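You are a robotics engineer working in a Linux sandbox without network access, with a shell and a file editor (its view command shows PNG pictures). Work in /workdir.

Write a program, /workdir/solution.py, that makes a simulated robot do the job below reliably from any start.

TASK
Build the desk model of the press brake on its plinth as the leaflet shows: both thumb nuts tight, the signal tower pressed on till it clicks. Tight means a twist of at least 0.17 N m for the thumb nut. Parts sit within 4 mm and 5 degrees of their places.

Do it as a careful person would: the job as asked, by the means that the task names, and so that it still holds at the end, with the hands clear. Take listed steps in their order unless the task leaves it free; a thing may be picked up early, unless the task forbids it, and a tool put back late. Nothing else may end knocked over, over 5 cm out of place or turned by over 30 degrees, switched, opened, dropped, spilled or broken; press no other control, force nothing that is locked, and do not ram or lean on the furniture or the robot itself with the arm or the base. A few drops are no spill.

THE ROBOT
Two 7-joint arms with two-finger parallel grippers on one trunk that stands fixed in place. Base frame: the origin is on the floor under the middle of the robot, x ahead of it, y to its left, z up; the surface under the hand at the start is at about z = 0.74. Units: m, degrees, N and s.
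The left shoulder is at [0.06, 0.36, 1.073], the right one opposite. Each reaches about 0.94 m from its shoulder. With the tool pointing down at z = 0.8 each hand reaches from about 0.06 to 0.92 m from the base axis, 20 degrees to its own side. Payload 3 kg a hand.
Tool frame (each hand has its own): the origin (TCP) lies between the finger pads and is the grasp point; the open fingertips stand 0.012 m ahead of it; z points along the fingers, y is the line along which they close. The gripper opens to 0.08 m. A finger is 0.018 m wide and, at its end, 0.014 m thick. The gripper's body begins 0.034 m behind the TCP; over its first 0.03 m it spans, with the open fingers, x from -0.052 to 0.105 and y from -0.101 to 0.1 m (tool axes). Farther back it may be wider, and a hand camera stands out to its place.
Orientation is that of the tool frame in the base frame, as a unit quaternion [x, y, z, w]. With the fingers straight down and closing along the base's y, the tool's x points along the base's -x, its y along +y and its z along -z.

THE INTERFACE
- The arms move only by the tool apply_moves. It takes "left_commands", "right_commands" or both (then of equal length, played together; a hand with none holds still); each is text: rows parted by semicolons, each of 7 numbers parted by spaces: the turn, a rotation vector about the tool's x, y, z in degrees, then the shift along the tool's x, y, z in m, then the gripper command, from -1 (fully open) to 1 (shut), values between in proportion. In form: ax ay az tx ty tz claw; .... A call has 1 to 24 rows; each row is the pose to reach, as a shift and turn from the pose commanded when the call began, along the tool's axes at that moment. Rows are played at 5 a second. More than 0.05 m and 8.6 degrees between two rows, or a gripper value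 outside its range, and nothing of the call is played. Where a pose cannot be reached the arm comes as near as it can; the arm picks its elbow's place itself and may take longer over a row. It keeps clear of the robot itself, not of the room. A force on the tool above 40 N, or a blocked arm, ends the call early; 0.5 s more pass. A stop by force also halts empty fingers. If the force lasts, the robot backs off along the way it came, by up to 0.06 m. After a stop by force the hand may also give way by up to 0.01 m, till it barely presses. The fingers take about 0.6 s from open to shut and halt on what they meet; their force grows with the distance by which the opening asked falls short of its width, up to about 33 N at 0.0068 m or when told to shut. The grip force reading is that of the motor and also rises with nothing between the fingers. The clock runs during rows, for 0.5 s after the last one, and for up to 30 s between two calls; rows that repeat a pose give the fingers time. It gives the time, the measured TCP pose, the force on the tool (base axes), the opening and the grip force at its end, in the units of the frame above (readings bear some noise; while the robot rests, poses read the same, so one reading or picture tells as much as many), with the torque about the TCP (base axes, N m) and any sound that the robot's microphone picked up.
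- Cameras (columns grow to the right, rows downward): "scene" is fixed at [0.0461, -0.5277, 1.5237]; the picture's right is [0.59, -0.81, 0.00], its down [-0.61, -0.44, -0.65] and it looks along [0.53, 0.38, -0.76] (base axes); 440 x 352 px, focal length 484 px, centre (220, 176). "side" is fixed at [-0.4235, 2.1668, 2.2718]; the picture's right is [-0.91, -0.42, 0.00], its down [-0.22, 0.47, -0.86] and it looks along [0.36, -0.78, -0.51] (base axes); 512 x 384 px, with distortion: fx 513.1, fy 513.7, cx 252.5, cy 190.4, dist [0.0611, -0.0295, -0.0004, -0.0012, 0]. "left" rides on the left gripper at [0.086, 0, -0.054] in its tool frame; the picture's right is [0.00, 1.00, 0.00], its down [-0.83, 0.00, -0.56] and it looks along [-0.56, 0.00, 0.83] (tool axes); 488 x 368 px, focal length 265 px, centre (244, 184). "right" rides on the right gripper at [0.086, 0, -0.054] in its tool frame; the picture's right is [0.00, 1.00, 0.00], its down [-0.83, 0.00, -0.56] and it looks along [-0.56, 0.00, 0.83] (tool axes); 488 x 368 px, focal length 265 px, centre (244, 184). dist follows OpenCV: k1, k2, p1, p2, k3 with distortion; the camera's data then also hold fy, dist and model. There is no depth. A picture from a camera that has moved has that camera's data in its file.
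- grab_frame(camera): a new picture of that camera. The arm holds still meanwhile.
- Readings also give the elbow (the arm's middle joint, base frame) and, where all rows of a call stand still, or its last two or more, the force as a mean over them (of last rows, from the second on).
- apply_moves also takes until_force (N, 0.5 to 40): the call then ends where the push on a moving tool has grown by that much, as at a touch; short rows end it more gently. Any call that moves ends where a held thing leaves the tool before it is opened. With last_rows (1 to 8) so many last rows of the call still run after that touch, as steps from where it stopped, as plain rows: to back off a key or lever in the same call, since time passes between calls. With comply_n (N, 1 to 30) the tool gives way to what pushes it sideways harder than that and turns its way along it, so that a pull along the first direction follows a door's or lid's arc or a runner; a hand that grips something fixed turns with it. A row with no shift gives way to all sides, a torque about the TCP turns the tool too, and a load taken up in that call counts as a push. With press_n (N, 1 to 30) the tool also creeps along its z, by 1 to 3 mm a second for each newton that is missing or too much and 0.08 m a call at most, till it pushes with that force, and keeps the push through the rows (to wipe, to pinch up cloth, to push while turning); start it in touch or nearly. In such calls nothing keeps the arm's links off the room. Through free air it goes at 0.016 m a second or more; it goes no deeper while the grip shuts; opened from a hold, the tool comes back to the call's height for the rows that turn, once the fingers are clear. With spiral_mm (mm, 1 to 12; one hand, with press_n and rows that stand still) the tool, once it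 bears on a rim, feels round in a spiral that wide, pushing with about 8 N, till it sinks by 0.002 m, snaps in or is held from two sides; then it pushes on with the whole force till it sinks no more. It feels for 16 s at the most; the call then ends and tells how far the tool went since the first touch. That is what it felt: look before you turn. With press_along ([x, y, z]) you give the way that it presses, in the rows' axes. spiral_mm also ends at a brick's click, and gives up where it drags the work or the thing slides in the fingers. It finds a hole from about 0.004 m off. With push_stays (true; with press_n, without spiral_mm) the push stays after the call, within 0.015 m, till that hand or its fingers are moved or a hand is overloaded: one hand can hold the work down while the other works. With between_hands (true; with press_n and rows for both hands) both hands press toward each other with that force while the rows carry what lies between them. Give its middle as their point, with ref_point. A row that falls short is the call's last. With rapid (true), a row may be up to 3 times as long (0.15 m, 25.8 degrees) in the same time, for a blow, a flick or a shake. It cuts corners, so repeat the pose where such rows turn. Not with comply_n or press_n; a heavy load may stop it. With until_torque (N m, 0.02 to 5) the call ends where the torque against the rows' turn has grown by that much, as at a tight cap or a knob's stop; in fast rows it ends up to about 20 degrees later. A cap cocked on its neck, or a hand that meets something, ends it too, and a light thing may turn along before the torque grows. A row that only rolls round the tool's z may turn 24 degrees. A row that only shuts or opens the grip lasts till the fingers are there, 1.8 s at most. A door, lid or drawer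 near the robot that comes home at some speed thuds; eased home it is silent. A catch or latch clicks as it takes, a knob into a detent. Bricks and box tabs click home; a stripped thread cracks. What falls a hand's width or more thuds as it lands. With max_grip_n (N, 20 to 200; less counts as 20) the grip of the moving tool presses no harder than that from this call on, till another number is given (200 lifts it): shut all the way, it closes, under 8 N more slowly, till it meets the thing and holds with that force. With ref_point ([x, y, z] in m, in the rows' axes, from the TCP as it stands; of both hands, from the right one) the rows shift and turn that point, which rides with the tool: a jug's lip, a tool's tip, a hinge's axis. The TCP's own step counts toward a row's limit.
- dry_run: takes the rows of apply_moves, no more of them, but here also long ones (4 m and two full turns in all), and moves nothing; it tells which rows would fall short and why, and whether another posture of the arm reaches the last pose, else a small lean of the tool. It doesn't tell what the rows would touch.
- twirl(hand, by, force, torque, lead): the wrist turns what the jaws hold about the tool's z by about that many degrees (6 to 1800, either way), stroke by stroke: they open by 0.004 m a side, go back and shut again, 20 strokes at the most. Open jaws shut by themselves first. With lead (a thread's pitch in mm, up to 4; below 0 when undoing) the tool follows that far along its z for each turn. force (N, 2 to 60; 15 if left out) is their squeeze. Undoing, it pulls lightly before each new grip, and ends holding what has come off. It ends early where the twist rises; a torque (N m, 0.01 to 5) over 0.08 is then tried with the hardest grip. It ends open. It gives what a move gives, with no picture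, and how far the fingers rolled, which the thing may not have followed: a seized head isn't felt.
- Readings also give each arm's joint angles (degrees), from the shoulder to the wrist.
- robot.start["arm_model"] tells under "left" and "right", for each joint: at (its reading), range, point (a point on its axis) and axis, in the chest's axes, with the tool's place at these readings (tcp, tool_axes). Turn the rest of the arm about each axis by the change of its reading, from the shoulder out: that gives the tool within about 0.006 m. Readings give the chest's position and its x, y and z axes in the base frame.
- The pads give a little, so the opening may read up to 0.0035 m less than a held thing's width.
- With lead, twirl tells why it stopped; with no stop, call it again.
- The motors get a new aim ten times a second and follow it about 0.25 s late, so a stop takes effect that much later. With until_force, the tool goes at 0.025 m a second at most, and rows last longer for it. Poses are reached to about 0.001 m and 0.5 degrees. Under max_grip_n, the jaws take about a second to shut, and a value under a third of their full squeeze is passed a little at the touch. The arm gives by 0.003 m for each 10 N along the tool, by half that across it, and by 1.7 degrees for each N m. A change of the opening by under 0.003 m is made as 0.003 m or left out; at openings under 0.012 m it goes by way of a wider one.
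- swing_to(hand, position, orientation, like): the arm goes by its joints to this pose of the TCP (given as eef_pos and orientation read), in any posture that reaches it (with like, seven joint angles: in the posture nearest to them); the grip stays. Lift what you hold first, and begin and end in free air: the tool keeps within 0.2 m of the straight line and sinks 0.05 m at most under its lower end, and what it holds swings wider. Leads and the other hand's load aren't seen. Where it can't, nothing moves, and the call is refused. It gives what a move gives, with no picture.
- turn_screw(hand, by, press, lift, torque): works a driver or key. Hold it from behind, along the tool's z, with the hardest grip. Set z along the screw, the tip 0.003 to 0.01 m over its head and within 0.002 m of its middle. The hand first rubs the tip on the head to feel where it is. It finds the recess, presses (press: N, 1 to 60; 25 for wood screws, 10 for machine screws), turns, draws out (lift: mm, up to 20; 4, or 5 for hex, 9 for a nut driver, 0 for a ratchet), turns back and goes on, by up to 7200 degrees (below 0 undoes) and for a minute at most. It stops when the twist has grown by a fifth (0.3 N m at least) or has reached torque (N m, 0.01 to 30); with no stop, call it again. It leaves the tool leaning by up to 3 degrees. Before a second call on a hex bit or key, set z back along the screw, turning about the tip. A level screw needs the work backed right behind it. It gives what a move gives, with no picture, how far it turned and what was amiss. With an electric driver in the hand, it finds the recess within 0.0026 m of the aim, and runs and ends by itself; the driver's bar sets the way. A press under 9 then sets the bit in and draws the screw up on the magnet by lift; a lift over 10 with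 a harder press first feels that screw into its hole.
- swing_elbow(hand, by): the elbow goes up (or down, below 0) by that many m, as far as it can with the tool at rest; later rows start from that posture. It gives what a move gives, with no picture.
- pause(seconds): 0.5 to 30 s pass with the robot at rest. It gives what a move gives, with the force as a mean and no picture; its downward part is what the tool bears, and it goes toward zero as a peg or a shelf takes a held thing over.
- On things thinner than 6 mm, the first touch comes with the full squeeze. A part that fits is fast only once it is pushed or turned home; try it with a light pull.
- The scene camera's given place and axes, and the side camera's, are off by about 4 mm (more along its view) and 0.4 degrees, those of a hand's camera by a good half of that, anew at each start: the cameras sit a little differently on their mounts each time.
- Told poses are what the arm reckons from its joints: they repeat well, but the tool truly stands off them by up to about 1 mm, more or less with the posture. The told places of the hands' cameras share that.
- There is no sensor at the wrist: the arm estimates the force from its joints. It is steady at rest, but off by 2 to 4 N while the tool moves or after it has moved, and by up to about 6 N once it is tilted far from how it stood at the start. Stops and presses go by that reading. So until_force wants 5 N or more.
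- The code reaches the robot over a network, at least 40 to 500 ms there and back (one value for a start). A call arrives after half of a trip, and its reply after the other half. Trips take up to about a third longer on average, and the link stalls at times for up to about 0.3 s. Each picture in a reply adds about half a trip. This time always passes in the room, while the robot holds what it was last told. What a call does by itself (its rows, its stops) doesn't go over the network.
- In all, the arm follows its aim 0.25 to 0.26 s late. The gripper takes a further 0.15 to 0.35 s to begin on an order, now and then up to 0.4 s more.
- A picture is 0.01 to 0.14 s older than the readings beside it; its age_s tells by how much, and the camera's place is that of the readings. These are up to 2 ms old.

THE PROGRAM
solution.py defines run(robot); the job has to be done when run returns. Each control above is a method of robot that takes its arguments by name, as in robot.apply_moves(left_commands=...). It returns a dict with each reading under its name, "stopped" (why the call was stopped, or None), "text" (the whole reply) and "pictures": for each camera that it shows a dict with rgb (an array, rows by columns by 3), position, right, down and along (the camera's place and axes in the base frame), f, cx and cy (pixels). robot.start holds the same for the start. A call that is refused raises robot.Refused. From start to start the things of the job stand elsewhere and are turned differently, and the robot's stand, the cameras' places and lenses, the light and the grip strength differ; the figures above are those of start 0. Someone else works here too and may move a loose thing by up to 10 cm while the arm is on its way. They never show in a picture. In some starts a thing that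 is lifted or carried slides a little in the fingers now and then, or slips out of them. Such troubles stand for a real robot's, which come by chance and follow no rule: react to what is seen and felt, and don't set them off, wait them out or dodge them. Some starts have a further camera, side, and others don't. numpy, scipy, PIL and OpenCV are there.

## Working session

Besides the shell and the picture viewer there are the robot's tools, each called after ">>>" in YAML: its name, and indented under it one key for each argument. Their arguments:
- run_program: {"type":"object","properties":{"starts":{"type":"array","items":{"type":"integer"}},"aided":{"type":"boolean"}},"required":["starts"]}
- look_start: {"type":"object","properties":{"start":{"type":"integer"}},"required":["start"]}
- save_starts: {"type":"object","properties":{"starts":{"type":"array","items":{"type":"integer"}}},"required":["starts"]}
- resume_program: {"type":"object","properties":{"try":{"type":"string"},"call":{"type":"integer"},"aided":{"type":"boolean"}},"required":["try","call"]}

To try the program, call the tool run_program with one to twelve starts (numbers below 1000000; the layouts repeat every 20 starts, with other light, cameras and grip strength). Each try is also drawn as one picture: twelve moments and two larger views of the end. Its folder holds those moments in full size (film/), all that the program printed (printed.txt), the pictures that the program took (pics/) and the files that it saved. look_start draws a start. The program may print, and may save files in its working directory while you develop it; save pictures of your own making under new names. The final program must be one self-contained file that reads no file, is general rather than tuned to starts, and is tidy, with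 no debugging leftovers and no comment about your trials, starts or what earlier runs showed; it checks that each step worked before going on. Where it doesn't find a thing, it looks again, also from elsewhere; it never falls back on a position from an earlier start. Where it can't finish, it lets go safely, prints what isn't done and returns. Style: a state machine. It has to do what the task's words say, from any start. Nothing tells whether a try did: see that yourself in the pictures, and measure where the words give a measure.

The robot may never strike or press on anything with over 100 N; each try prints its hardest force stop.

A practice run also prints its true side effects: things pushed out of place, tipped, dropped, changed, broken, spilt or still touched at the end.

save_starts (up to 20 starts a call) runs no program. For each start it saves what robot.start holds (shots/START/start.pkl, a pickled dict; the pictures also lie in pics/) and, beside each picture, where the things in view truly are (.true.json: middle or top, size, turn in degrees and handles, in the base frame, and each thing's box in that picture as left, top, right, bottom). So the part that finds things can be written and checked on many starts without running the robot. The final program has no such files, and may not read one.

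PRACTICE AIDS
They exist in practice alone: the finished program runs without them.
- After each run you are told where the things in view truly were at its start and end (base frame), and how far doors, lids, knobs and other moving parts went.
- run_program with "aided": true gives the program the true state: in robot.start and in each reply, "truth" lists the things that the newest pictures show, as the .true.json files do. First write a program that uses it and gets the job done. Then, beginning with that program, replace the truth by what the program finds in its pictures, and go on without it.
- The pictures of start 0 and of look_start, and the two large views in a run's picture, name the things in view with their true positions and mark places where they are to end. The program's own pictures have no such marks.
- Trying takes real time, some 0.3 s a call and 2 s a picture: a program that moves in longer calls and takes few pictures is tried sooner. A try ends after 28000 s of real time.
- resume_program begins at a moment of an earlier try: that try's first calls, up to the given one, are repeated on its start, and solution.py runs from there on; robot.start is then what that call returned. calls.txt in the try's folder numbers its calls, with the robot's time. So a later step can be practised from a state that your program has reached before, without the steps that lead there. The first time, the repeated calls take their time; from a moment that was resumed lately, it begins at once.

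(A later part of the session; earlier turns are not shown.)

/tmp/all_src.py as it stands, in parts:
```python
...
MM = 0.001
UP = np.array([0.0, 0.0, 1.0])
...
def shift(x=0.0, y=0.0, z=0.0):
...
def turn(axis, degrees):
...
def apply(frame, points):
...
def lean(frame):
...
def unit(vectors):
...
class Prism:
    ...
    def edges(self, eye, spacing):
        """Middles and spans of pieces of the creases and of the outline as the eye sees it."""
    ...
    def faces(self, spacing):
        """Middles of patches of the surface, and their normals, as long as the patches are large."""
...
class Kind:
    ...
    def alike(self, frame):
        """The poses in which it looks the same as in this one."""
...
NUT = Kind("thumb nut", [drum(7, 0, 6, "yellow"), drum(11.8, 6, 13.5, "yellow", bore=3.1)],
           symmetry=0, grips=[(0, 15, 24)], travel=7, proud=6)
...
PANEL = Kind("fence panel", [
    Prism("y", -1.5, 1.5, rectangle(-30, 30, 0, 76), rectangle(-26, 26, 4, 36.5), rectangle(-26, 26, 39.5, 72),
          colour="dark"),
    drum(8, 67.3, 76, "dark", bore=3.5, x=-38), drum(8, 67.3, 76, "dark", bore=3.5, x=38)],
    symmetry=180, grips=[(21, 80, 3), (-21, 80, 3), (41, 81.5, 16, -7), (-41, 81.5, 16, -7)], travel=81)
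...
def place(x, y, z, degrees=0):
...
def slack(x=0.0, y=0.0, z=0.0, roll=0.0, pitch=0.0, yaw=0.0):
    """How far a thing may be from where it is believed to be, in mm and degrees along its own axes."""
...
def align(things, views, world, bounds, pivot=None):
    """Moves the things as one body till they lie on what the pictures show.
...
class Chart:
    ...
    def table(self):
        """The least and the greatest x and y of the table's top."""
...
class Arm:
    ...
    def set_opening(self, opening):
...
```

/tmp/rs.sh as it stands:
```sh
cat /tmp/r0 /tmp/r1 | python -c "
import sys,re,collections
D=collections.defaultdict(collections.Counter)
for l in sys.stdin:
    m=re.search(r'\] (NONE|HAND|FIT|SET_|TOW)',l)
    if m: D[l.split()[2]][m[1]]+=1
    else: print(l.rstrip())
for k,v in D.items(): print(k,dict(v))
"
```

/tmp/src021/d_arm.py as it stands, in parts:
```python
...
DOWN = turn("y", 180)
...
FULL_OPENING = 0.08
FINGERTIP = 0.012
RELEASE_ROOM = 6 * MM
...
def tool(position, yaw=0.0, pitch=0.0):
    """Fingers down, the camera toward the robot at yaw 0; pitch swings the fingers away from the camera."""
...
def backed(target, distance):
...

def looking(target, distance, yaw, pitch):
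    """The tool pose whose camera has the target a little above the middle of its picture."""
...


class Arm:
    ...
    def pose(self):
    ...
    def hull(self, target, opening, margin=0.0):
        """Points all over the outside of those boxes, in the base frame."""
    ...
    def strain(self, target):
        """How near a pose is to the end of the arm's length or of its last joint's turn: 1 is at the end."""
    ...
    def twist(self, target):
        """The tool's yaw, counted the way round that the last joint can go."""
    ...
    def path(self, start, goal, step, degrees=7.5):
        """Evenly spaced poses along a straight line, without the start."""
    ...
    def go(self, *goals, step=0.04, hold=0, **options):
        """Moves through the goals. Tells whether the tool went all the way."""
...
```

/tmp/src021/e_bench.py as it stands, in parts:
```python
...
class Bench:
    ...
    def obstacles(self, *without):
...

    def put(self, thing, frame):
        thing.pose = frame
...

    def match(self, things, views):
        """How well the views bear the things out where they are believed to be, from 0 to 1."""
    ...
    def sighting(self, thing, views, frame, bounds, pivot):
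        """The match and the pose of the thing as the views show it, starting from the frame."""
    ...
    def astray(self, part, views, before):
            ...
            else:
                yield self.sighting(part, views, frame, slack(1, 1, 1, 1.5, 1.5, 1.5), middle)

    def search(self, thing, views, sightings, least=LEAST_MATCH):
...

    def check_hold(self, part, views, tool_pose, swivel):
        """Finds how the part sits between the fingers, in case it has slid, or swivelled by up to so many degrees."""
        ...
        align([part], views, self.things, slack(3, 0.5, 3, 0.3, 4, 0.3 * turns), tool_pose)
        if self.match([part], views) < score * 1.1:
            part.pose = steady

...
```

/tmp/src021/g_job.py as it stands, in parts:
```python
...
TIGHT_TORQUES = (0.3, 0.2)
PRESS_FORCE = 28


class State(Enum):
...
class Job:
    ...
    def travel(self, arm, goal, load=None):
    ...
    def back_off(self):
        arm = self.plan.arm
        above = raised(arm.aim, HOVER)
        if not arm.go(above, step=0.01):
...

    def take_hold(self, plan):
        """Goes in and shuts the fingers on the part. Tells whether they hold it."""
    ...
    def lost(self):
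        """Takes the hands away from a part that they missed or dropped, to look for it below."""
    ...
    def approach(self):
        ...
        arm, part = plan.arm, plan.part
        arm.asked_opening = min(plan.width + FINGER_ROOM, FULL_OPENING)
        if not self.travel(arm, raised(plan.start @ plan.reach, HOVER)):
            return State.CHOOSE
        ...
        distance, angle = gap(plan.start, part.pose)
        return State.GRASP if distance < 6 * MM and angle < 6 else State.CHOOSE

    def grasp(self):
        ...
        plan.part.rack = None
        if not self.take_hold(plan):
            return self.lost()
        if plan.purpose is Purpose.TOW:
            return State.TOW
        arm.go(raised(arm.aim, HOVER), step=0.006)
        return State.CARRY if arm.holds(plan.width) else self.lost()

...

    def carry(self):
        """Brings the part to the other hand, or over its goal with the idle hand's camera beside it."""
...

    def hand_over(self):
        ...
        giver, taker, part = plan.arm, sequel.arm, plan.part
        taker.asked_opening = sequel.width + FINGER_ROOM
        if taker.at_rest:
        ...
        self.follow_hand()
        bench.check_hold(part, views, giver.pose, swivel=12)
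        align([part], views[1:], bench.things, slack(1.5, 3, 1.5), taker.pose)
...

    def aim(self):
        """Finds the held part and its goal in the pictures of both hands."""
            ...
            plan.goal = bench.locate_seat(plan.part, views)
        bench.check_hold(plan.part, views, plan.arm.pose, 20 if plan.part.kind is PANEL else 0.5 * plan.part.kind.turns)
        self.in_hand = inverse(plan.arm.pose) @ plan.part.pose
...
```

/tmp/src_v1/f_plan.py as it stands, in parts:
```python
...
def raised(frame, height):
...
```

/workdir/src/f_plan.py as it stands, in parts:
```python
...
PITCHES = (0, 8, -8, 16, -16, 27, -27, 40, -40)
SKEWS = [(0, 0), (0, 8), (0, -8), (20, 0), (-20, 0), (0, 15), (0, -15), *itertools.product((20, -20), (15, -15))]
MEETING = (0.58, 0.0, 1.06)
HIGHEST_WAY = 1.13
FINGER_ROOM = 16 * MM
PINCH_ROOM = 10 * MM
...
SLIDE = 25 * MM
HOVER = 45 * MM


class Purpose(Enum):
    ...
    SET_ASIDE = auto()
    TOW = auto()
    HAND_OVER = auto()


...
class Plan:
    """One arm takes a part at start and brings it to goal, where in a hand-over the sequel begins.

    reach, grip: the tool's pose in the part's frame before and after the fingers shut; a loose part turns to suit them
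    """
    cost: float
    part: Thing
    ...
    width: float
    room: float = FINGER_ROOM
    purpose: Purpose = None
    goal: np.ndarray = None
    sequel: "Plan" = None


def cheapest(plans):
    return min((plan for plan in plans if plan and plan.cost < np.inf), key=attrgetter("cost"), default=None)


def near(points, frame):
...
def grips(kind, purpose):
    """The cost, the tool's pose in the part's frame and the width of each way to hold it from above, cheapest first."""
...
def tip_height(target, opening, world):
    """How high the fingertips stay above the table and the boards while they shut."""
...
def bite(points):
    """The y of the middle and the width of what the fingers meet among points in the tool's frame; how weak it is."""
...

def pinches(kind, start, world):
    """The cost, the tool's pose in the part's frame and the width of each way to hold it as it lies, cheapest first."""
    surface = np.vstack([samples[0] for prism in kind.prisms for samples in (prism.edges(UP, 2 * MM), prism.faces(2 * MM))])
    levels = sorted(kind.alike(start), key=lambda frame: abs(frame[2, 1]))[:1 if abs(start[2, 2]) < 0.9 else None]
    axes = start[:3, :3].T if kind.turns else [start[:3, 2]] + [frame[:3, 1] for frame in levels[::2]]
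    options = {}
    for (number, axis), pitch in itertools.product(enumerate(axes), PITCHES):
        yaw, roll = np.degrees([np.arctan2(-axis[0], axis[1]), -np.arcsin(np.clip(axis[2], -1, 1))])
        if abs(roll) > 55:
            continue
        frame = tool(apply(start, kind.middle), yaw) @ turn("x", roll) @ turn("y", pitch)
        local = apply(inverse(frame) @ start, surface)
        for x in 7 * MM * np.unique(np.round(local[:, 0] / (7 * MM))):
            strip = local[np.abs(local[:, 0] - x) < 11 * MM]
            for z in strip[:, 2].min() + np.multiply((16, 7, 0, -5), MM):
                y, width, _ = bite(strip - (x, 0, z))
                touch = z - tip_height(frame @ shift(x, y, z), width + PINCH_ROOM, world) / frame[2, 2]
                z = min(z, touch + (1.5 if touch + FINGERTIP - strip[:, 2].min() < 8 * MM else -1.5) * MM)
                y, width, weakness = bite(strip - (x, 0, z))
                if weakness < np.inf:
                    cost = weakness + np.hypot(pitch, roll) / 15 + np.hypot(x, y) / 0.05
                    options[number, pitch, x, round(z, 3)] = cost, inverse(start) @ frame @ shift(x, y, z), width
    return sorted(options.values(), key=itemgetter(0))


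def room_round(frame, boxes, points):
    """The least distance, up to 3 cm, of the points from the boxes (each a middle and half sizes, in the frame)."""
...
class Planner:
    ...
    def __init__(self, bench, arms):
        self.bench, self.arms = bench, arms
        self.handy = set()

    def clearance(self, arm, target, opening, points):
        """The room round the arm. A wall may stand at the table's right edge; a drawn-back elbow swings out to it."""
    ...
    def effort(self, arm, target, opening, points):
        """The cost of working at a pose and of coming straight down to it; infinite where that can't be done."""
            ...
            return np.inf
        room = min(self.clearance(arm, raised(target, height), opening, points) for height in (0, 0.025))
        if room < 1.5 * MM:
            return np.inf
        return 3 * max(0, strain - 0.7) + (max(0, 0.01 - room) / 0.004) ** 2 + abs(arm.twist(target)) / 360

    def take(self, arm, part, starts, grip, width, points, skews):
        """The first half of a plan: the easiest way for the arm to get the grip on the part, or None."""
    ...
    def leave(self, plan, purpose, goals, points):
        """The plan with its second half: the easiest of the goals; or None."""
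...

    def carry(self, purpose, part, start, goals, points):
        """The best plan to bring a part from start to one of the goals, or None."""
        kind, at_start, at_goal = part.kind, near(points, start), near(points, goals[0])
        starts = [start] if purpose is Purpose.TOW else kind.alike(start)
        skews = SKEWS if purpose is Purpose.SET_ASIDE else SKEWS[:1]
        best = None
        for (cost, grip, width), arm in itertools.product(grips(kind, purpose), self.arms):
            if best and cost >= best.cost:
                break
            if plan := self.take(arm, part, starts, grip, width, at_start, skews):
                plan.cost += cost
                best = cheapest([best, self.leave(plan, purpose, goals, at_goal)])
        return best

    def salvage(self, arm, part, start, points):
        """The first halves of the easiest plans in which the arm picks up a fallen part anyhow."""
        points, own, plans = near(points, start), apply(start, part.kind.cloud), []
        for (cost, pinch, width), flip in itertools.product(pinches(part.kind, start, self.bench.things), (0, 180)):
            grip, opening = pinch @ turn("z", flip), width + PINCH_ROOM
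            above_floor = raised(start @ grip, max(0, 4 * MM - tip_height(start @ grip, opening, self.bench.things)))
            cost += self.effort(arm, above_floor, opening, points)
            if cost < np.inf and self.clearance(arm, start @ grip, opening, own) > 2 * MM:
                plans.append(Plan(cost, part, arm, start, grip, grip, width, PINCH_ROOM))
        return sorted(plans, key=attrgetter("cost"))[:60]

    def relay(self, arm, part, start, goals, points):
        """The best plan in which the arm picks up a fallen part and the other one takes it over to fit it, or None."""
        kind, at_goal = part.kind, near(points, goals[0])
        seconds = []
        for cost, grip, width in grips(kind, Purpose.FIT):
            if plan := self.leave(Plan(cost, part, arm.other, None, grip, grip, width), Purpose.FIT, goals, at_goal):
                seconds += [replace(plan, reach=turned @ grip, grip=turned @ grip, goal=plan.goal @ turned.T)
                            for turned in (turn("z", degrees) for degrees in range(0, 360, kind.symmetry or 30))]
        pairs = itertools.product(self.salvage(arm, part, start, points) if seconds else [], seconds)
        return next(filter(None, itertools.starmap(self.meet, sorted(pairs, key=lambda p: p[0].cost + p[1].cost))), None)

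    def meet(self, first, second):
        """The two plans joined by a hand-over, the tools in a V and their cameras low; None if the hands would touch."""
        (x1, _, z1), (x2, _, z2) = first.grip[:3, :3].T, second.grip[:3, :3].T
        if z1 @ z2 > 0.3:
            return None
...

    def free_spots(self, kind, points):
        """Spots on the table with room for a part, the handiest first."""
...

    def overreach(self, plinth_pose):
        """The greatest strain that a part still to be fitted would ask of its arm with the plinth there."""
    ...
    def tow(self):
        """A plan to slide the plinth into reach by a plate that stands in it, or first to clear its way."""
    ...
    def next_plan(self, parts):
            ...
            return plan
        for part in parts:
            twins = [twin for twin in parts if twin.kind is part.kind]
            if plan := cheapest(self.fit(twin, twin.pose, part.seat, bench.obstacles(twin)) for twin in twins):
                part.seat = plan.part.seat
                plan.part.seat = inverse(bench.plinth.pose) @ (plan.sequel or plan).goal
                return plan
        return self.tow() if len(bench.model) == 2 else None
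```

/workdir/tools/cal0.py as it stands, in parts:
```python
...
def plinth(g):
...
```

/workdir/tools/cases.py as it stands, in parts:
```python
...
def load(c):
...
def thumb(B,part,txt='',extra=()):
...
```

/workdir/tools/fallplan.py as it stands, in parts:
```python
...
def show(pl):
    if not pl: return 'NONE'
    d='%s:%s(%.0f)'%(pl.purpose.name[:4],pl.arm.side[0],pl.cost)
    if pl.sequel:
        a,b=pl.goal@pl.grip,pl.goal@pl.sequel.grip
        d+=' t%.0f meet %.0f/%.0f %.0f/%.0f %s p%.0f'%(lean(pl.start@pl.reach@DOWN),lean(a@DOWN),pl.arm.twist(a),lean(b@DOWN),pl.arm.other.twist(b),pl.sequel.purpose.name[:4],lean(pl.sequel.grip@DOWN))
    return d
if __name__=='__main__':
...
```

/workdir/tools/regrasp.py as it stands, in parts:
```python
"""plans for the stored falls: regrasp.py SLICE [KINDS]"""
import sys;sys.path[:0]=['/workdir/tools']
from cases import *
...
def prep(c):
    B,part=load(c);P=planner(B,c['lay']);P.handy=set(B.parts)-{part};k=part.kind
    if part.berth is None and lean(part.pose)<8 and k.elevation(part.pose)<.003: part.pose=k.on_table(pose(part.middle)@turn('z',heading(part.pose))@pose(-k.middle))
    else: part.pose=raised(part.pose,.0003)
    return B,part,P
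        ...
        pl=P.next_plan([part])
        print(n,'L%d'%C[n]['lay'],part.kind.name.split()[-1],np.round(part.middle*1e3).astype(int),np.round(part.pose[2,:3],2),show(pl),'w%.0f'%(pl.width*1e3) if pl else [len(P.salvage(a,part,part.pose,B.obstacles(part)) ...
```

```bash
cd /workdir && cat > /tmp/e2.py <<'EOF'
import sys;sys.path[:0]=['/workdir/tools']
from ed import *
P='src/f_plan.py';J='src/g_job.py'
sub('src/d_arm.py','''def looking(''','''def withdrawn(target, distance):
    """The pose as nearly above the target as the fingers get without a move along the line on which they close."""
    return pose(distance * unit(UP - target[2, 1] * target[:3, 1])) @ target


def looking(''')
sub(P,'room = min(self.clearance(arm, raised(target, height), opening, points) for height in (0, 0.025))','room = min(self.clearance(arm, withdrawn(target, height), opening, points) for height in (0, 0.025))')
between(P,'''    def carry(''','''    def free_spots''','''    def carry(self, purpose, part, start, goals, points):
        """The best plan to bring a part from start to one of the goals, or None."""
        kind, at_start, at_goal = part.kind, near(points, start), near(points, goals[0])
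        starts = [start] if purpose is Purpose.TOW else kind.alike(start)
        skews = SKEWS if purpose is Purpose.SET_ASIDE else SKEWS[:1]
        best = None
        for (cost, grip, width), arm in itertools.product(grips(kind, purpose), self.arms):
            if best and cost >= best.cost:
                break
            if plan := self.take(arm, part, starts, grip, width, at_start, skews):
                plan.cost += cost
                best = cheapest([best, self.leave(plan, purpose, goals, at_goal)])
        if part.fallen and start is part.pose:
            return cheapest([best] + [self.salvage(arm, purpose, part, goals, at_start, at_goal) for arm in self.arms])
        return best

    def slips_off(self, plan, place):
        """Whether the open fingers come and go without touching the part itself when it is in that place."""
        own = apply(place, plan.part.kind.cloud)
        return all(self.clearance(plan.arm, withdrawn(place @ plan.grip, height), plan.width + plan.room, own) > 2 * MM
                   for height in (0, 0.015, 0.03))

    def pick_ups(self, arm, part, start, points):
        """The first halves of the plans in which the arm picks a part up anyhow, cheapest first."""
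        plans = []
        for depths, flip in itertools.product(pinches(part.kind, start, self.bench.things), (0, 180)):
            for cost, pinch, width in depths:
                grip, opening = pinch @ turn("z", flip), width + PINCH_ROOM
                height = tip_height(start @ grip, opening, self.bench.things)
                cost += self.effort(arm, raised(start @ grip, max(0, 4 * MM - height)), opening, points)
                plan = Plan(cost, part, arm, start, grip, grip, width, PINCH_ROOM)
                if cost < np.inf and self.slips_off(plan, start):
                    plans.append(plan)
                    break
        return sorted(plans, key=attrgetter("cost"))

    def take_overs(self, arm, part, goals, points):
        """The plans in which the arm fits a part that it is given."""
        for cost, grip, width in grips(part.kind, Purpose.FIT):
            if plan := self.leave(Plan(cost, part, arm, None, grip, grip, width), Purpose.FIT, goals, points):
                for turned in (turn("z", degrees) for degrees in range(0, 360, part.kind.symmetry or 90)):
                    yield replace(plan, reach=turned @ grip, grip=turned @ grip, goal=plan.goal @ turned.T)

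    def salvage(self, arm, purpose, part, goals, at_start, at_goal):
        """The best plan in which the arm picks up a fallen part, to be passed on once or twice if need be; or None."""
        firsts, best = self.pick_ups(arm, part, part.pose, at_start), None
        for first in firsts if purpose is Purpose.SET_ASIDE or part.kind is not NUT else []:
            if (plan := self.leave(first, purpose, goals, at_goal)) and self.slips_off(plan, plan.goal):
                best = cheapest([best, replace(plan, cost=plan.cost + lean(plan.grip @ DOWN) / 15)])
        if purpose is Purpose.SET_ASIDE or not firsts:
            return best
        best = self.relay(firsts, self.take_overs(arm.other, part, goals, at_goal), best)
        if not best and (lasts := list(self.take_overs(arm, part, goals, at_goal))):
            aloft = (pose(MEETING) @ turn("y", degrees) @ pose(-part.kind.middle) for degrees in (90, 180, 270))
            middles = [plan for start in aloft for plan in self.pick_ups(arm.other, part, start, at_goal[:0])[:60:2]]
            best = self.relay(firsts, filter(None, (self.relay([middle], lasts) for middle in middles)))
        return best

    def relay(self, firsts, seconds, best=None):
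        """The best of the ways to join one of the first plans to one of the second, unless best is better."""
        for first, second in sorted(itertools.product(firsts, seconds), key=lambda pair: pair[0].cost + pair[1].cost):
            if not best or first.cost + second.cost + HAND_OVER_COST + 2 < best.cost:
                best = cheapest([best, self.meet(first, second)])
        return best

    def meet(self, first, second):
        """The two plans joined by a hand-over, the tools in a V and their cameras low; None if the hands would touch."""
        (x1, _, z1), (x2, _, z2) = first.grip[:3, :3].T, second.grip[:3, :3].T
        if z1 @ z2 > 0.3:
            return None
        facing = Rotation.align_vectors([(0, second.arm.sign, 0), -UP], [z1 - z2, z1 + z2 + 0.3 * x1 + 0.2 * x2], (9, 1))
        meeting = pose(MEETING, facing[0].as_matrix()) @ pose(-first.part.kind.middle)
        for arm, target in ((plan.arm, meeting @ plan.grip) for plan in (first, second)):
            if arm.strain(target) > 0.5 or abs(arm.twist(target) * arm.sign + 70) > 115:
                return None
        cost = first.cost + second.cost + HAND_OVER_COST
        for plan, other, wider in ((second, first, FINGER_ROOM), (first, second, RELEASE_ROOM)):
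            target, points = meeting @ plan.grip, other.arm.hull(meeting @ other.grip, other.width)
            for back, extra in ((0, 0), (0, wider), (0.02, wider)):
                room = self.clearance(plan.arm, backed(target, back), plan.width + extra, points)
                if room < 1.5 * MM:
                    return None
                cost += (max(0, 0.01 - room) / 0.006) ** 2
        return replace(first, cost=cost, purpose=Purpose.HAND_OVER, goal=meeting, sequel=replace(second, start=meeting))

    def fit(self, part, start, seat, points):
        return self.carry(Purpose.FIT, part, start, part.kind.alike(self.bench.plinth.pose @ seat), points)

''')
sub(P,'HIGHEST_WAY =','HAND_OVER_COST = 3\nHIGHEST_WAY =')
between(P,'def pinches(','def room_round(','''def pinches(kind, start, world):
    """For each way to come at a part as it lies: the cost, tool pose and width of its grips, from deep to shallow."""
    surface = np.vstack([samples[0] for prism in kind.prisms for samples in (prism.edges(UP, 2 * MM), prism.faces(2 * MM))])
    spins = range(0, 90, 15) if not kind.turns and abs(start[2, 2]) > 0.9 else [0]
    for spin, axis, pitch in itertools.product(spins, range(3), PITCHES):
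        closing = (start @ turn("z", spin))[:3, axis]
        if abs(closing[2]) > 0.8:
            continue
        yaw, roll = np.degrees([np.arctan2(-closing[0], closing[1]), -np.arcsin(closing[2])])
        frame = tool(apply(start, kind.middle), yaw) @ turn("x", roll) @ turn("y", pitch)
        local = apply(inverse(frame) @ start, surface)
        for x in 7 * MM * np.unique(np.round(local[:, 0] / (7 * MM))):
            strip, depths = local[np.abs(local[:, 0] - x) < 11 * MM], {}
            for z in strip[:, 2].min() + np.multiply((12, 6, 0, -5), MM):
                y, width, _ = bite(strip - (x, 0, z))
                touch = z - tip_height(frame @ shift(x, y, z), width + PINCH_ROOM, world) / frame[2, 2]
                z = min(z, touch + (1.5 if touch + FINGERTIP - strip[:, 2].min() < 8 * MM else -1.5) * MM)
                y, width, weakness = bite(strip - (x, 0, z))
                if weakness < np.inf:
                    cost = weakness + np.hypot(pitch, roll) / 15 + np.hypot(x, y) / 0.05
                    depths[round(z, 3)] = cost, inverse(start) @ frame @ shift(x, y, z), width
            yield list(depths.values())


''')
sub(P,'''    sequel: "Plan" = None
''','''    sequel: "Plan" = None

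    @property
    def end(self):
        return self.sequel.end if self.sequel else self.goal
''')
sub(P,'(plan.sequel or plan).goal','plan.end')
sub(P,"        return self.tow() if len(bench.model) == 2 else None","""        if len(bench.model) == 2 and self.overreach(bench.plinth.pose) > 0.9:
            return self.tow()
        return None""")
sub('src/e_bench.py','''            else:
                yield self.sighting(part, views, frame, slack(1, 1, 1, 1.5, 1.5, 1.5), middle)''','''            else:
                score, frame = self.sighting(part, views, frame, slack(1, 1, 1, 1.5, 1.5, 1.5), middle)
                yield score, frame if kind.turns else frame @ turn("z", np.degrees(np.arctan2(frame[2, 1], frame[2, 0])))''')
sub(J,'''        arm.asked_opening = min(plan.width + FINGER_ROOM, FULL_OPENING)
        if not self.travel(arm, raised(plan.start @ plan.reach, HOVER)):''','''        arm.asked_opening = plan.width + plan.room
        if not self.travel(arm, withdrawn(plan.start @ plan.reach, HOVER)):''')
sub(J,"above = raised(arm.aim, HOVER)","above = withdrawn(arm.aim, HOVER)")
sub(J,"arm.go(raised(arm.aim, HOVER), step=0.006)","arm.go(withdrawn(arm.aim, HOVER), step=0.006)")
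sub('tools/regrasp.py',"len(P.salvage(a,","len(P.pick_ups(a,")
sub('tools/regrasp.py',"else: part.pose=raised(part.pose,.0003)","else: part.pose=raised(part.pose,.0003)@turn('z',0 if k.turns else np.degrees(np.arctan2(part.pose[2,1],part.pose[2,0])))")
sub('tools/regrasp.py',"P.handy=set(B.parts)-{part};","P.handy=set(B.parts)-{part};P.overreach=lambda p:0;")
sub('tools/fallplan.py',"    if pl.sequel:\n","    while pl.sequel:\n")
sub('tools/fallplan.py',"lean(pl.sequel.grip@DOWN))\n","lean(pl.sequel.grip@DOWN));pl=pl.sequel\n")
sub('tools/fallplan.py',"pl.arm.side[0],pl.cost)","pl.arm.side[0],pl.cost)+('' if pl.sequel else ' t%.0f p%.0f'%(lean(pl.start@pl.reach@DOWN),lean(pl.grip@DOWN)))")
EOF
python /tmp/e2.py && python build.py; cat > /tmp/rall.sh <<'EOF'
cd /workdir; python tools/regrasp.py "range(0,170)" $1 > /tmp/r0 2>&1 & cd /workdir; python tools/regrasp.py "range(170,343)" $1 > /tmp/r1 2>&1; wait; sh /tmp/rs.sh; cat /tmp/r0 /tmp/r1 | grep -E "NONE|TOW" | sort -k3,3 | cut -c1-90; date
EOF
sh /tmp/rall.sh
```

```text
2098 lines
gauge {'HAND': 18, 'FIT': 2}
bed {'HAND': 16, 'FIT': 4}
housing {'HAND': 37, 'NONE': 3, 'FIT': 7, 'SET_': 5}
die {'FIT': 16, 'HAND': 4, 'NONE': 2}
frame {'HAND': 21, 'FIT': 18, 'NONE': 1}
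ram {'FIT': 3, 'HAND': 12, 'NONE': 5}
bar {'HAND': 17, 'FIT': 3}
cover {'FIT': 20}
nut {'FIT': 28, 'HAND': 8, 'NONE': 3, 'SET_': 8}
post {'HAND': 30, 'FIT': 9, 'NONE': 1}
tower {'FIT': 13, 'NONE': 4, 'HAND': 5}
panel {'HAND': 20}
277 L13 die [523 -92 747] [ 0. -1. -0.] NONE [0, 0] 2s
294 L15 die [694  23 748] [0. 0. 1.] NONE [0, 0] 9s
295 L15 frame [ 604 -223  755] [ 0.07  0.99 -0.13] NONE [0, 0] 1s
25 L2 housing [ 637 -155  751] [ 0.    1.   -0.01] NONE [4, 6] 10s
266 L11 housing [673 -26 760] [-0.06  0.85  0.53] NONE [2, 3] 25s
310 L17 housing [840 -64 751] [0. 1. 0.] NONE [0, 0] 2s
112 L12 nut [ 565 -138  747] [ 0.  0. -1.] NONE [0, 0] 15s
19 L2 nut [ 876 -268  747] [ 0.01 -0.   -1.  ] NONE [0, 0] 12s
303 L15 nut [587 -88 753] [ 0.71  0.   -0.7 ] NONE [0, 0] 6s
323 L17 post [ 900 -250  747] [ 1. -0.  0.] NONE [0, 0] 1s
192 L3 ram [816 221 772] [0.   0.91 0.42] NONE [0, 0] 1s
245 L9 ram [821 303 754] [ 0.07 -0.97 -0.23] NONE [0, 0] 1s
297 L15 ram [759 262 779] [-0.07 -0.84  0.54] NONE [0, 0] 1s
40 L4 ram [767 216 752] [ 0.    0.95 -0.32] NONE [0, 0] 1s
74 L8 ram [792 256 774] [-0.04 -0.91  0.42] NONE [0, 0] 1s
121 L14 tower [811   9 747] [ 1. -0.  0.] NONE [4, 7] 22s
254 L9 tower [725 171 747] [1. 0. 0.] NONE [15, 0] 29s
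341 L19 tower [768  89 747] [ 1.   -0.    0.01] NONE [0, 0] 18s
99 L10 tower [766  38 747] [ 1.  0. -0.] NONE [0, 0] 9s
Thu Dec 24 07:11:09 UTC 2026
```

```bash
cd /workdir && cat > /tmp/sh.py <<'EOF'
import sys;sys.path[:0]=['/workdir/tools']
from cases import *
C=cases();sheet([thumb(*load(C[int(n)]),n) for n in sys.argv[1:]],7)
EOF
python /tmp/sh.py $(cat /tmp/r0 /tmp/r1 | grep NONE | sort -k3,3 | cut -d' ' -f1); cat /tmp/r0 /tmp/r1 | grep -E "gauge|frame|post|panel" | grep -v NONE| sort -k3,3 | sed -E 's/\[[^]]*\]//; s/meet [^ ]* [^ ]* //g' | awk 'NR%2==0' | cut -c1-80
```

```text
105 L12 frame  [ 0.   -0.68  0.73] FIT:r(4) t43 p8 w3 3s
124 L14 frame  [ 0.01 -0.99 -0.12] HAND:r(8) t8 FIT p16 w36 1s
140 L16 frame  [ 0.06 -0.98 -0.19] HAND:r(10) t4 FIT p0 w36 1s
156 L18 frame  [ 0.32 -0.86 -0.39] HAND:r(8) t25 FIT p0 w36 1s
172 L1 frame  [0.08 0.7  0.71] FIT:r(8) t17 p29 w6 2s
191 L3 frame  [-0.82 -0.58  0.  ] HAND:r(8) t0 FIT p0 w40 4s
208 L5 frame  [0.09 0.71 0.7 ] FIT:r(7) t45 p1 w6 2s
22 L2 frame  [0.02 0.68 0.73] FIT:r(7) t27 p16 w6 2s
227 L7 frame  [0.05 0.7  0.71] FIT:r(7) t27 p17 w6 6s
244 L9 frame  [0.84 0.52 0.14] HAND:r(8) t31 FIT p0 w3 2s
262 L11 frame  [0.24 0.66 0.71] FIT:r(0) t44 p0 w3 2s
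279 L13 frame  [-0.1   0.82  0.57] HAND:r(9) t28 FIT p0 w36 1s
313 L17 frame  [0.26 0.43 0.87] FIT:r(5) t30 p1 w3 5s
330 L19 frame  [0.22 0.67 0.71] FIT:r(6) t58 p27 w3 2s
38 L4 frame  [-0.31  0.48  0.82] FIT:r(6) t33 p4 w3 2s
4 L0 frame  [-0.29 -0.96  0.  ] HAND:r(13) t8 FIT p0 w40 1s
55 L6 frame  [0.24 0.58 0.78] FIT:r(6) t44 p10 w3 2s
72 L8 frame  [-0.    0.36  0.93] FIT:r(9) t23 p8 w6 2s
88 L10 frame  [ 0.11 -0.9  -0.43] HAND:r(8) t6 FIT p0 w36 1s
0 L0 gauge  [ 0.02 -1.   -0.01] HAND:r(9) t8 FIT p0 w52 1s
117 L14 gauge  [ 0.47 -0.85  0.25] HAND:l(14) t16 FIT p0 w18 1s
152 L18 gauge  [ 0. -1. -0.] HAND:r(9) t0 FIT p0 w52 2s
17 L2 gauge  [ 0.05  1.   -0.04] HAND:l(12) t9 FIT p0 w52 3s
203 L5 gauge  [0.   0.98 0.22] HAND:l(11) t30 FIT p0 w18 1s
239 L9 gauge  [-0.04  1.   -0.08] HAND:l(10) t2 FIT p0 w52 1s
274 L13 gauge  [-0.    0.98  0.22] HAND:l(9) t16 FIT p0 w52 1s
308 L17 gauge  [ 0.01  1.   -0.1 ] HAND:l(10) t1 FIT p0 w52 1s
34 L4 gauge  [ 0.02 -0.81  0.59] HAND:l(12) t39 FIT p8 w5 1s
68 L8 gauge  [ 0.03  1.   -0.1 ] HAND:l(10) t1 FIT p0 w52 1s
100 L10 panel  [-0.  -1.   0.1] HAND:r(12) t0 FIT p8 w60 1s
135 L14 panel  [-0.  -1.   0.1] HAND:r(12) t0 FIT p8 w60 1s
16 L0 panel  [0.   1.   0.09] HAND:r(11) t5 FIT p8 w9 1s
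183 L1 panel  [-0.06 -0.98 -0.2 ] HAND:r(12) t3 FIT p16 w60 1s
219 L5 panel  [ 0.12  0.99 -0.01] HAND:r(11) t0 FIT p8 w9 1s
255 L9 panel  [-0. -1. -0.] HAND:r(16) t8 HAND p172 t46 FIT p16 w9 4s
290 L13 panel  [-0.   -1.    0.09] HAND:r(11) t5 FIT p16 w9 1s
325 L17 panel  [-0. -1.  0.] HAND:r(12) t0 FIT p0 w60 1s
342 L19 panel  [ 0.   -1.    0.09] HAND:r(11) t0 FIT p16 w60 1s
67 L6 panel  [-0.   -1.    0.01] HAND:r(17) t0 HAND p180 t48 FIT p16 w9 4s
113 L12 post  [ 1.  0. -0.] HAND:r(18) t16 HAND p90 t82 FIT p8 w13 5s
13 L0 post  [ 1. -0.  0.] HAND:r(7) t0 FIT p16 w13 1s
133 L14 post  [ 1.  0. -0.] HAND:r(7) t0 FIT p0 w13 1s
148 L16 post  [ 1. -0. -0.] HAND:r(14) t0 HAND p90 t90 FIT p8 w6 6s
164 L18 post  [ 1. -0. -0.] FIT:r(13) t27 p63 w13 2s
180 L1 post  [ 1.    0.   -0.01] HAND:r(10) t0 FIT p8 w13 2s
199 L3 post  [ 1. -0.  0.] HAND:r(7) t0 FIT p16 w13 1s
216 L5 post  [ 1. -0.  0.] HAND:r(10) t8 FIT p8 w13 6s
235 L7 post  [ 0.97  0.   -0.24] HAND:r(6) t0 FIT p8 w13 3s
252 L9 post  [ 0.98  0.   -0.18] FIT:r(10) t40 p60 w13 2s
270 L11 post  [ 0.73 -0.    0.68] HAND:r(15) t27 FIT p16 w13 1s
287 L13 post  [1. 0. 0.] HAND:r(9) t27 FIT p16 w13 2s
30 L2 post  [0.82 0.   0.58] HAND:r(25) t27 HAND p172 t49 FIT p8 w13 5s
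305 L15 post  [ 1. -0. -0.] HAND:r(7) t16 FIT p0 w13 1s
322 L17 post  [1. 0. 0.] HAND:r(7) t0 FIT p8 w13 2s
340 L19 post  [ 1. -0. -0.] HAND:r(6) t0 FIT p0 w13 1s
48 L4 post  [1. 0. 0.] HAND:r(12) t0 HAND p90 t90 FIT p0 w13 5s
65 L6 post  [1. 0. 0.] FIT:r(12) t27 p63 w13 2s
82 L8 post  [ 1. -0.  0.] HAND:r(6) t0 FIT p0 w13 2s
98 L10 post  [ 0. -0.  1.] FIT:r(0) t0 p0 w6 35s
```

View /workdir/view/v.png

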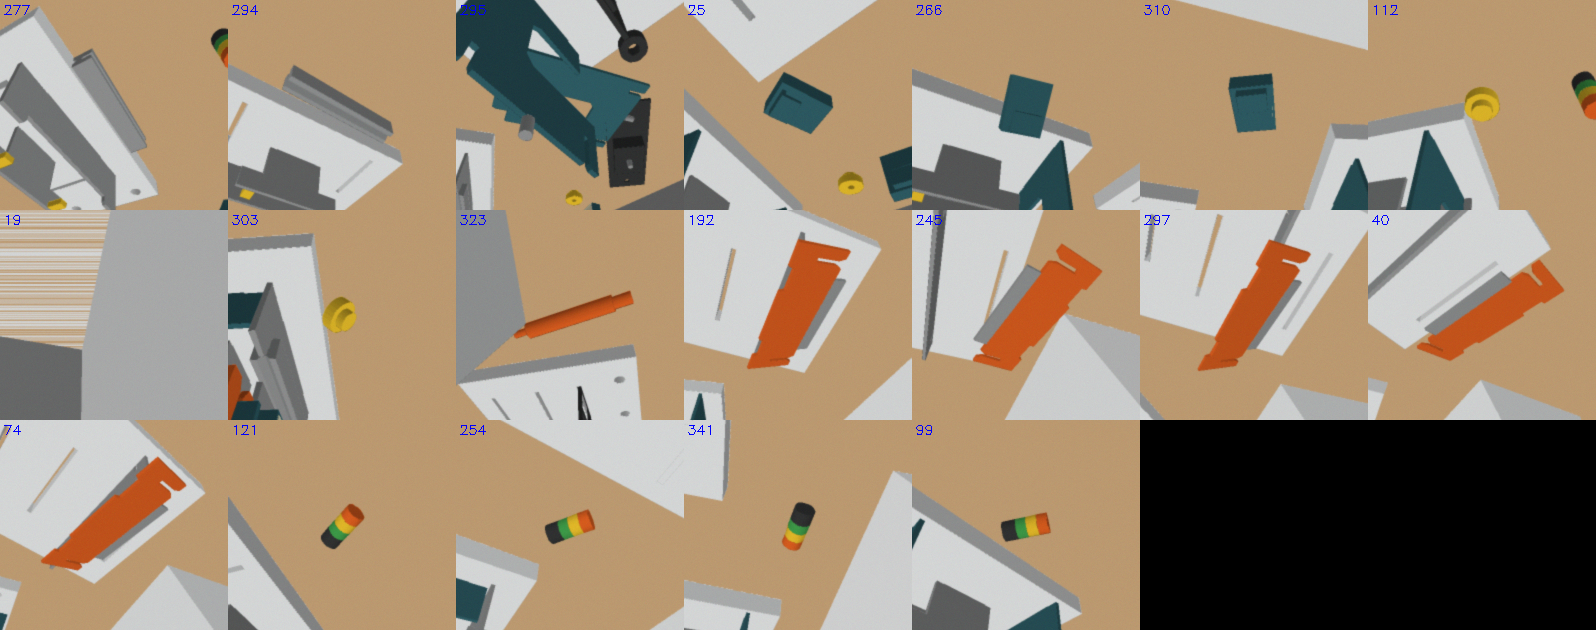

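```bash
cd /workdir && cat > /tmp/e3.py <<'EOF'
import sys;sys.path[:0]=['/workdir/tools']
from ed import *
P='src/f_plan.py';J='src/g_job.py';B='src/e_bench.py'
sub(P,"    room: float = FINGER_ROOM\n","    pinched: bool = False\n")
sub(P,'''a loose part turns to suit them
''','''a loose part turns to suit them
    pinched: the part is taken as it happens to lie, not by one of its usual grips
''')
sub(P,'''    @property
    def end(self):''','''    @property
    def opening(self):
        return self.width + (PINCH_ROOM if self.pinched else FINGER_ROOM)

    @property
    def end(self):''')
sub(P,"plan.width + plan.room","plan.opening");sub(J,"plan.width + plan.room","plan.opening");sub(J,"sequel.width + FINGER_ROOM","sequel.opening")
between(P,"                grip, opening = pinch @","                    plans.append(plan)",'''                grip = pinch @ turn("z", flip)
                plan = Plan(cost, part, arm, start, grip, grip, width, pinched=True)
                lift = max(0, 4 * MM - tip_height(start @ grip, plan.opening, self.bench.things))
                plan.cost += self.effort(arm, raised(start @ grip, lift), plan.opening, points)
                if plan.cost < np.inf and self.slips_off(plan, start):
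''')
sub(P,"    HAND_OVER = auto()\n","    DRAG = auto()\n    HAND_OVER = auto()\n")
sub(P,"        self.handy = set()\n","        self.handy = set()\n        self.letdowns = []\n")
sub(P,'''        return 3 * max(0, strain - 0.7) + (max(0, 0.01 - room) / 0.004) ** 2 + abs(arm.twist(target)) / 360''','''        failures = sum((np.abs(target - failed) < (0.1, 0.1, 0.1, 8 * MM)).all() for failed in self.letdowns)
        return (3 * max(0, strain - 0.7) + (max(0, 0.01 - room) / 0.004) ** 2 + abs(arm.twist(target)) / 360
                + 3 * abs(target[2, 1]) + 2 * failures ** 2)''')
sub(P,'''    def overreach(''','''    def drag(self, part):
        """A plan to pull a part that can't be gripped toward free room, with the shut fingertips on it; or None."""
        points, surface = near(self.bench.obstacles(part), part.pose), apply(part.pose, part.kind.patches)
        spot = surface[np.linalg.norm(surface - surface.mean(0) - 0.03 * UP, axis=1).argmin()]
        walls, plans = cKDTree(points[points[:, 2] > surface[:, 2].min() + 2 * MM]), []
        ways = [DRAG_LENGTH * turn("z", degrees)[:3, 0] for degrees in range(0, 360, 20)]
        crowding = [-np.log(np.clip([walls.query(surface + share * way)[0].min() for share in (0.2, 0.4, 0.7, 1)],
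                                    2 * MM, 0.2)).sum() for way in ways]
        for arm, yaw, pitch in itertools.product(self.arms, range(0, 360, 20), (0, 20, -20, 40, -40)):
            target = backed(tool(spot + 4 * MM * UP, yaw, pitch), FINGERTIP)
            cost, grip = self.effort(arm, target, 0, points) + abs(pitch) / 30, inverse(part.pose) @ target
            for way, crowded in zip(ways, crowding):
                if cost < np.inf and self.bench.is_on_table(spot + 2 * way):
                    plans.append(Plan(cost + 2 * crowded + self.effort(arm, pose(way) @ target, 0, points), part, arm,
                                      part.pose, grip, grip, 0, True, Purpose.DRAG, pose(way) @ part.pose))
        return cheapest(plans)

    def overreach(''')
sub(P,"HOVER = 45 * MM\n","HOVER = 45 * MM\nDRAG_LENGTH = 45 * MM\n")
between(P,"        for part in parts:\n            twins",None,'''        for part in sorted(parts, key=attrgetter("fallen"), reverse=True):
            twins = [twin for twin in parts if twin.kind is part.kind and twin.fallen >= part.fallen]
            if plan := cheapest(self.fit(twin, twin.pose, part.seat, bench.obstacles(twin)) for twin in twins):
                part.seat = plan.part.seat
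                plan.part.seat = inverse(bench.plinth.pose) @ plan.end
                return plan
        if len(bench.model) == 2 and self.overreach(bench.plinth.pose) > 0.9 and (plan := self.tow()):
            return plan
        return cheapest(self.drag(part) for part in parts if not part.rack)
''')
sub(B,'''    def put(self''','''    def is_on_table(self, point):
        return ((self.table[0] < point[:2]) & (point[:2] < self.table[1])).all()

    def put(self''')
between(B,"    def check_hold","        if self.match([part], views) < score * 1.1:",'''    def check_hold(self, part, views, tool_pose, pinched):
        """Finds how the part sits between the fingers, in case it has slid, tipped or swivelled."""
        gripped, turns = part.pose, part.kind.turns
        tip, swivel = (8, 12) if pinched and turns else (0.5, 20 if part.kind is PANEL else 0.5 * turns)
        align([part], views, self.things, slack(0.8, 0.8, 0.6, min(tip, 2), 0.6, min(swivel, 2)), tool_pose)
        steady, score = part.pose, self.match([part], views)
        part.pose = gripped
        align([part], views, self.things, slack(14, 0.8, 28, tip, 25, swivel), tool_pose)
        align([part], views, self.things, slack(3, 0.5, 3, 0.3, 4, 0.3 * turns), tool_pose)
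''')
sub(J,"giver.pose, swivel=12)","giver.pose, plan.pinched)")
sub(J,"20 if plan.part.kind is PANEL else 0.5 * plan.part.kind.turns)","plan.pinched)")
sub(J,"    TOW = auto()\n","    TOW = auto()\n    DRAG = auto()\n")
sub(J,'''HOVER)):
            return State.CHOOSE''','''HOVER)):
            self.planner.letdowns.append(plan.start @ plan.reach)
            return State.CHOOSE''')
sub(J,'''        return State.GRASP if distance < 6 * MM and angle < 6 else State.CHOOSE
''','''        if distance > 6 * MM or angle > 6:
            return State.CHOOSE
        return State.DRAG if plan.purpose is Purpose.DRAG else State.GRASP
''')
sub(J,'''        if not self.take_hold(plan):
            return self.lost()''','''        if not self.take_hold(plan):
            self.planner.letdowns.append(plan.start @ plan.reach)
            return self.lost()''')
sub(J,'''    def carry(self):''','''    def drag(self):
        """Pulls a part that can't be gripped along under the shut fingertips."""
        plan, arm = self.plan, self.plan.arm
        arm.set_opening(0)
        arm.go(raised(plan.part.pose @ plan.reach, -8 * MM), step=0.003, until_force=6)
        arm.go(plan.goal @ inverse(plan.start) @ arm.aim, step=0.002, press_n=DRAG_FORCE,
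               press_along=(-arm.aim[2, :3]).tolist())
        self.back_off()
        self.sought = plan.part
        return State.SEARCH

    def carry(self):''')
sub(J,"PRESS_FORCE = 28\n","PRESS_FORCE = 28\nDRAG_FORCE = 7\n")
sub('tools/regrasp.py',"show(pl),","show(pl),(pl.goal-pl.start)[:2,3]*1e3 if pl and pl.purpose is Purpose.DRAG else '',")
EOF
python /tmp/e3.py && python build.py && python tools/regrasp.py "[277,294,295,25,266,310,112,19,303]" > /tmp/q0 & cd /workdir; sleep 3; python tools/regrasp.py "[323,192,245,297,40,74,121,254,341,99]"; wait; cat /tmp/q0
```

```text
2146 lines
323 L17 post [ 900 -250  747] [ 1. -0.  0.] DRAG:r(42) t20 p90 [  7.81 -44.32] w0 1s
192 L3 ram [816 221 772] [0.   0.91 0.42] DRAG:l(41) t0 p65 [34.47 28.93] w0 1s
245 L9 ram [821 303 754] [ 0.07 -0.97 -0.23] DRAG:l(50) t0 p103 [ 7.81 44.32] w0 1s
297 L15 ram [759 262 779] [-0.07 -0.84  0.54] DRAG:l(35) t0 p57 [45.  0.] w0 2s
40 L4 ram [767 216 752] [ 0.    0.95 -0.32] DRAG:l(38) t0 p109 [45.  0.] w0 1s
74 L8 ram [792 256 774] [-0.04 -0.91  0.42] DRAG:l(38) t0 p65 [ 42.29 -15.39] w0 1s
121 L14 tower [811   9 747] [ 1. -0.  0.] DRAG:l(24) t20 p95 [22.5  38.97] w0 21s
254 L9 tower [725 171 747] [1. 0. 0.] DRAG:l(28) t0 p90 [45.  0.] w0 30s
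341 L19 tower [768  89 747] [ 1.   -0.    0.01] DRAG:l(26) t0 p90 [ 7.81 44.32] w0 20s
99 L10 tower [766  38 747] [ 1.  0. -0.] NONE  [0, 0] 10s
277 L13 die [523 -92 747] [ 0. -1. -0.] DRAG:l(35) t20 p110 [-42.29 -15.39] w0 2s
294 L15 die [694  23 748] [0. 0. 1.] DRAG:l(29) t20 p20 [34.47 28.93] w0 9s
295 L15 frame [ 604 -223  755] [ 0.07  0.99 -0.13] DRAG:r(52) t20 p79 [-22.5   38.97] w0 1s
25 L2 housing [ 637 -155  751] [ 0.    1.   -0.01] DRAG:r(29) t0 p90 [-42.29 -15.39] w0 9s
266 L11 housing [673 -26 760] [-0.06  0.85  0.53] NONE  [2, 3] 27s
310 L17 housing [840 -64 751] [0. 1. 0.] DRAG:r(26) t40 p120 [-34.47  28.93] w0 2s
112 L12 nut [ 565 -138  747] [ 0.  0. -1.] NONE  [0, 0] 16s
19 L2 nut [ 876 -268  747] [ 0.01 -0.   -1.  ] NONE  [0, 0] 12s
303 L15 nut [587 -88 753] [ 0.71  0.   -0.7 ] NONE  [0, 0] 7s
```

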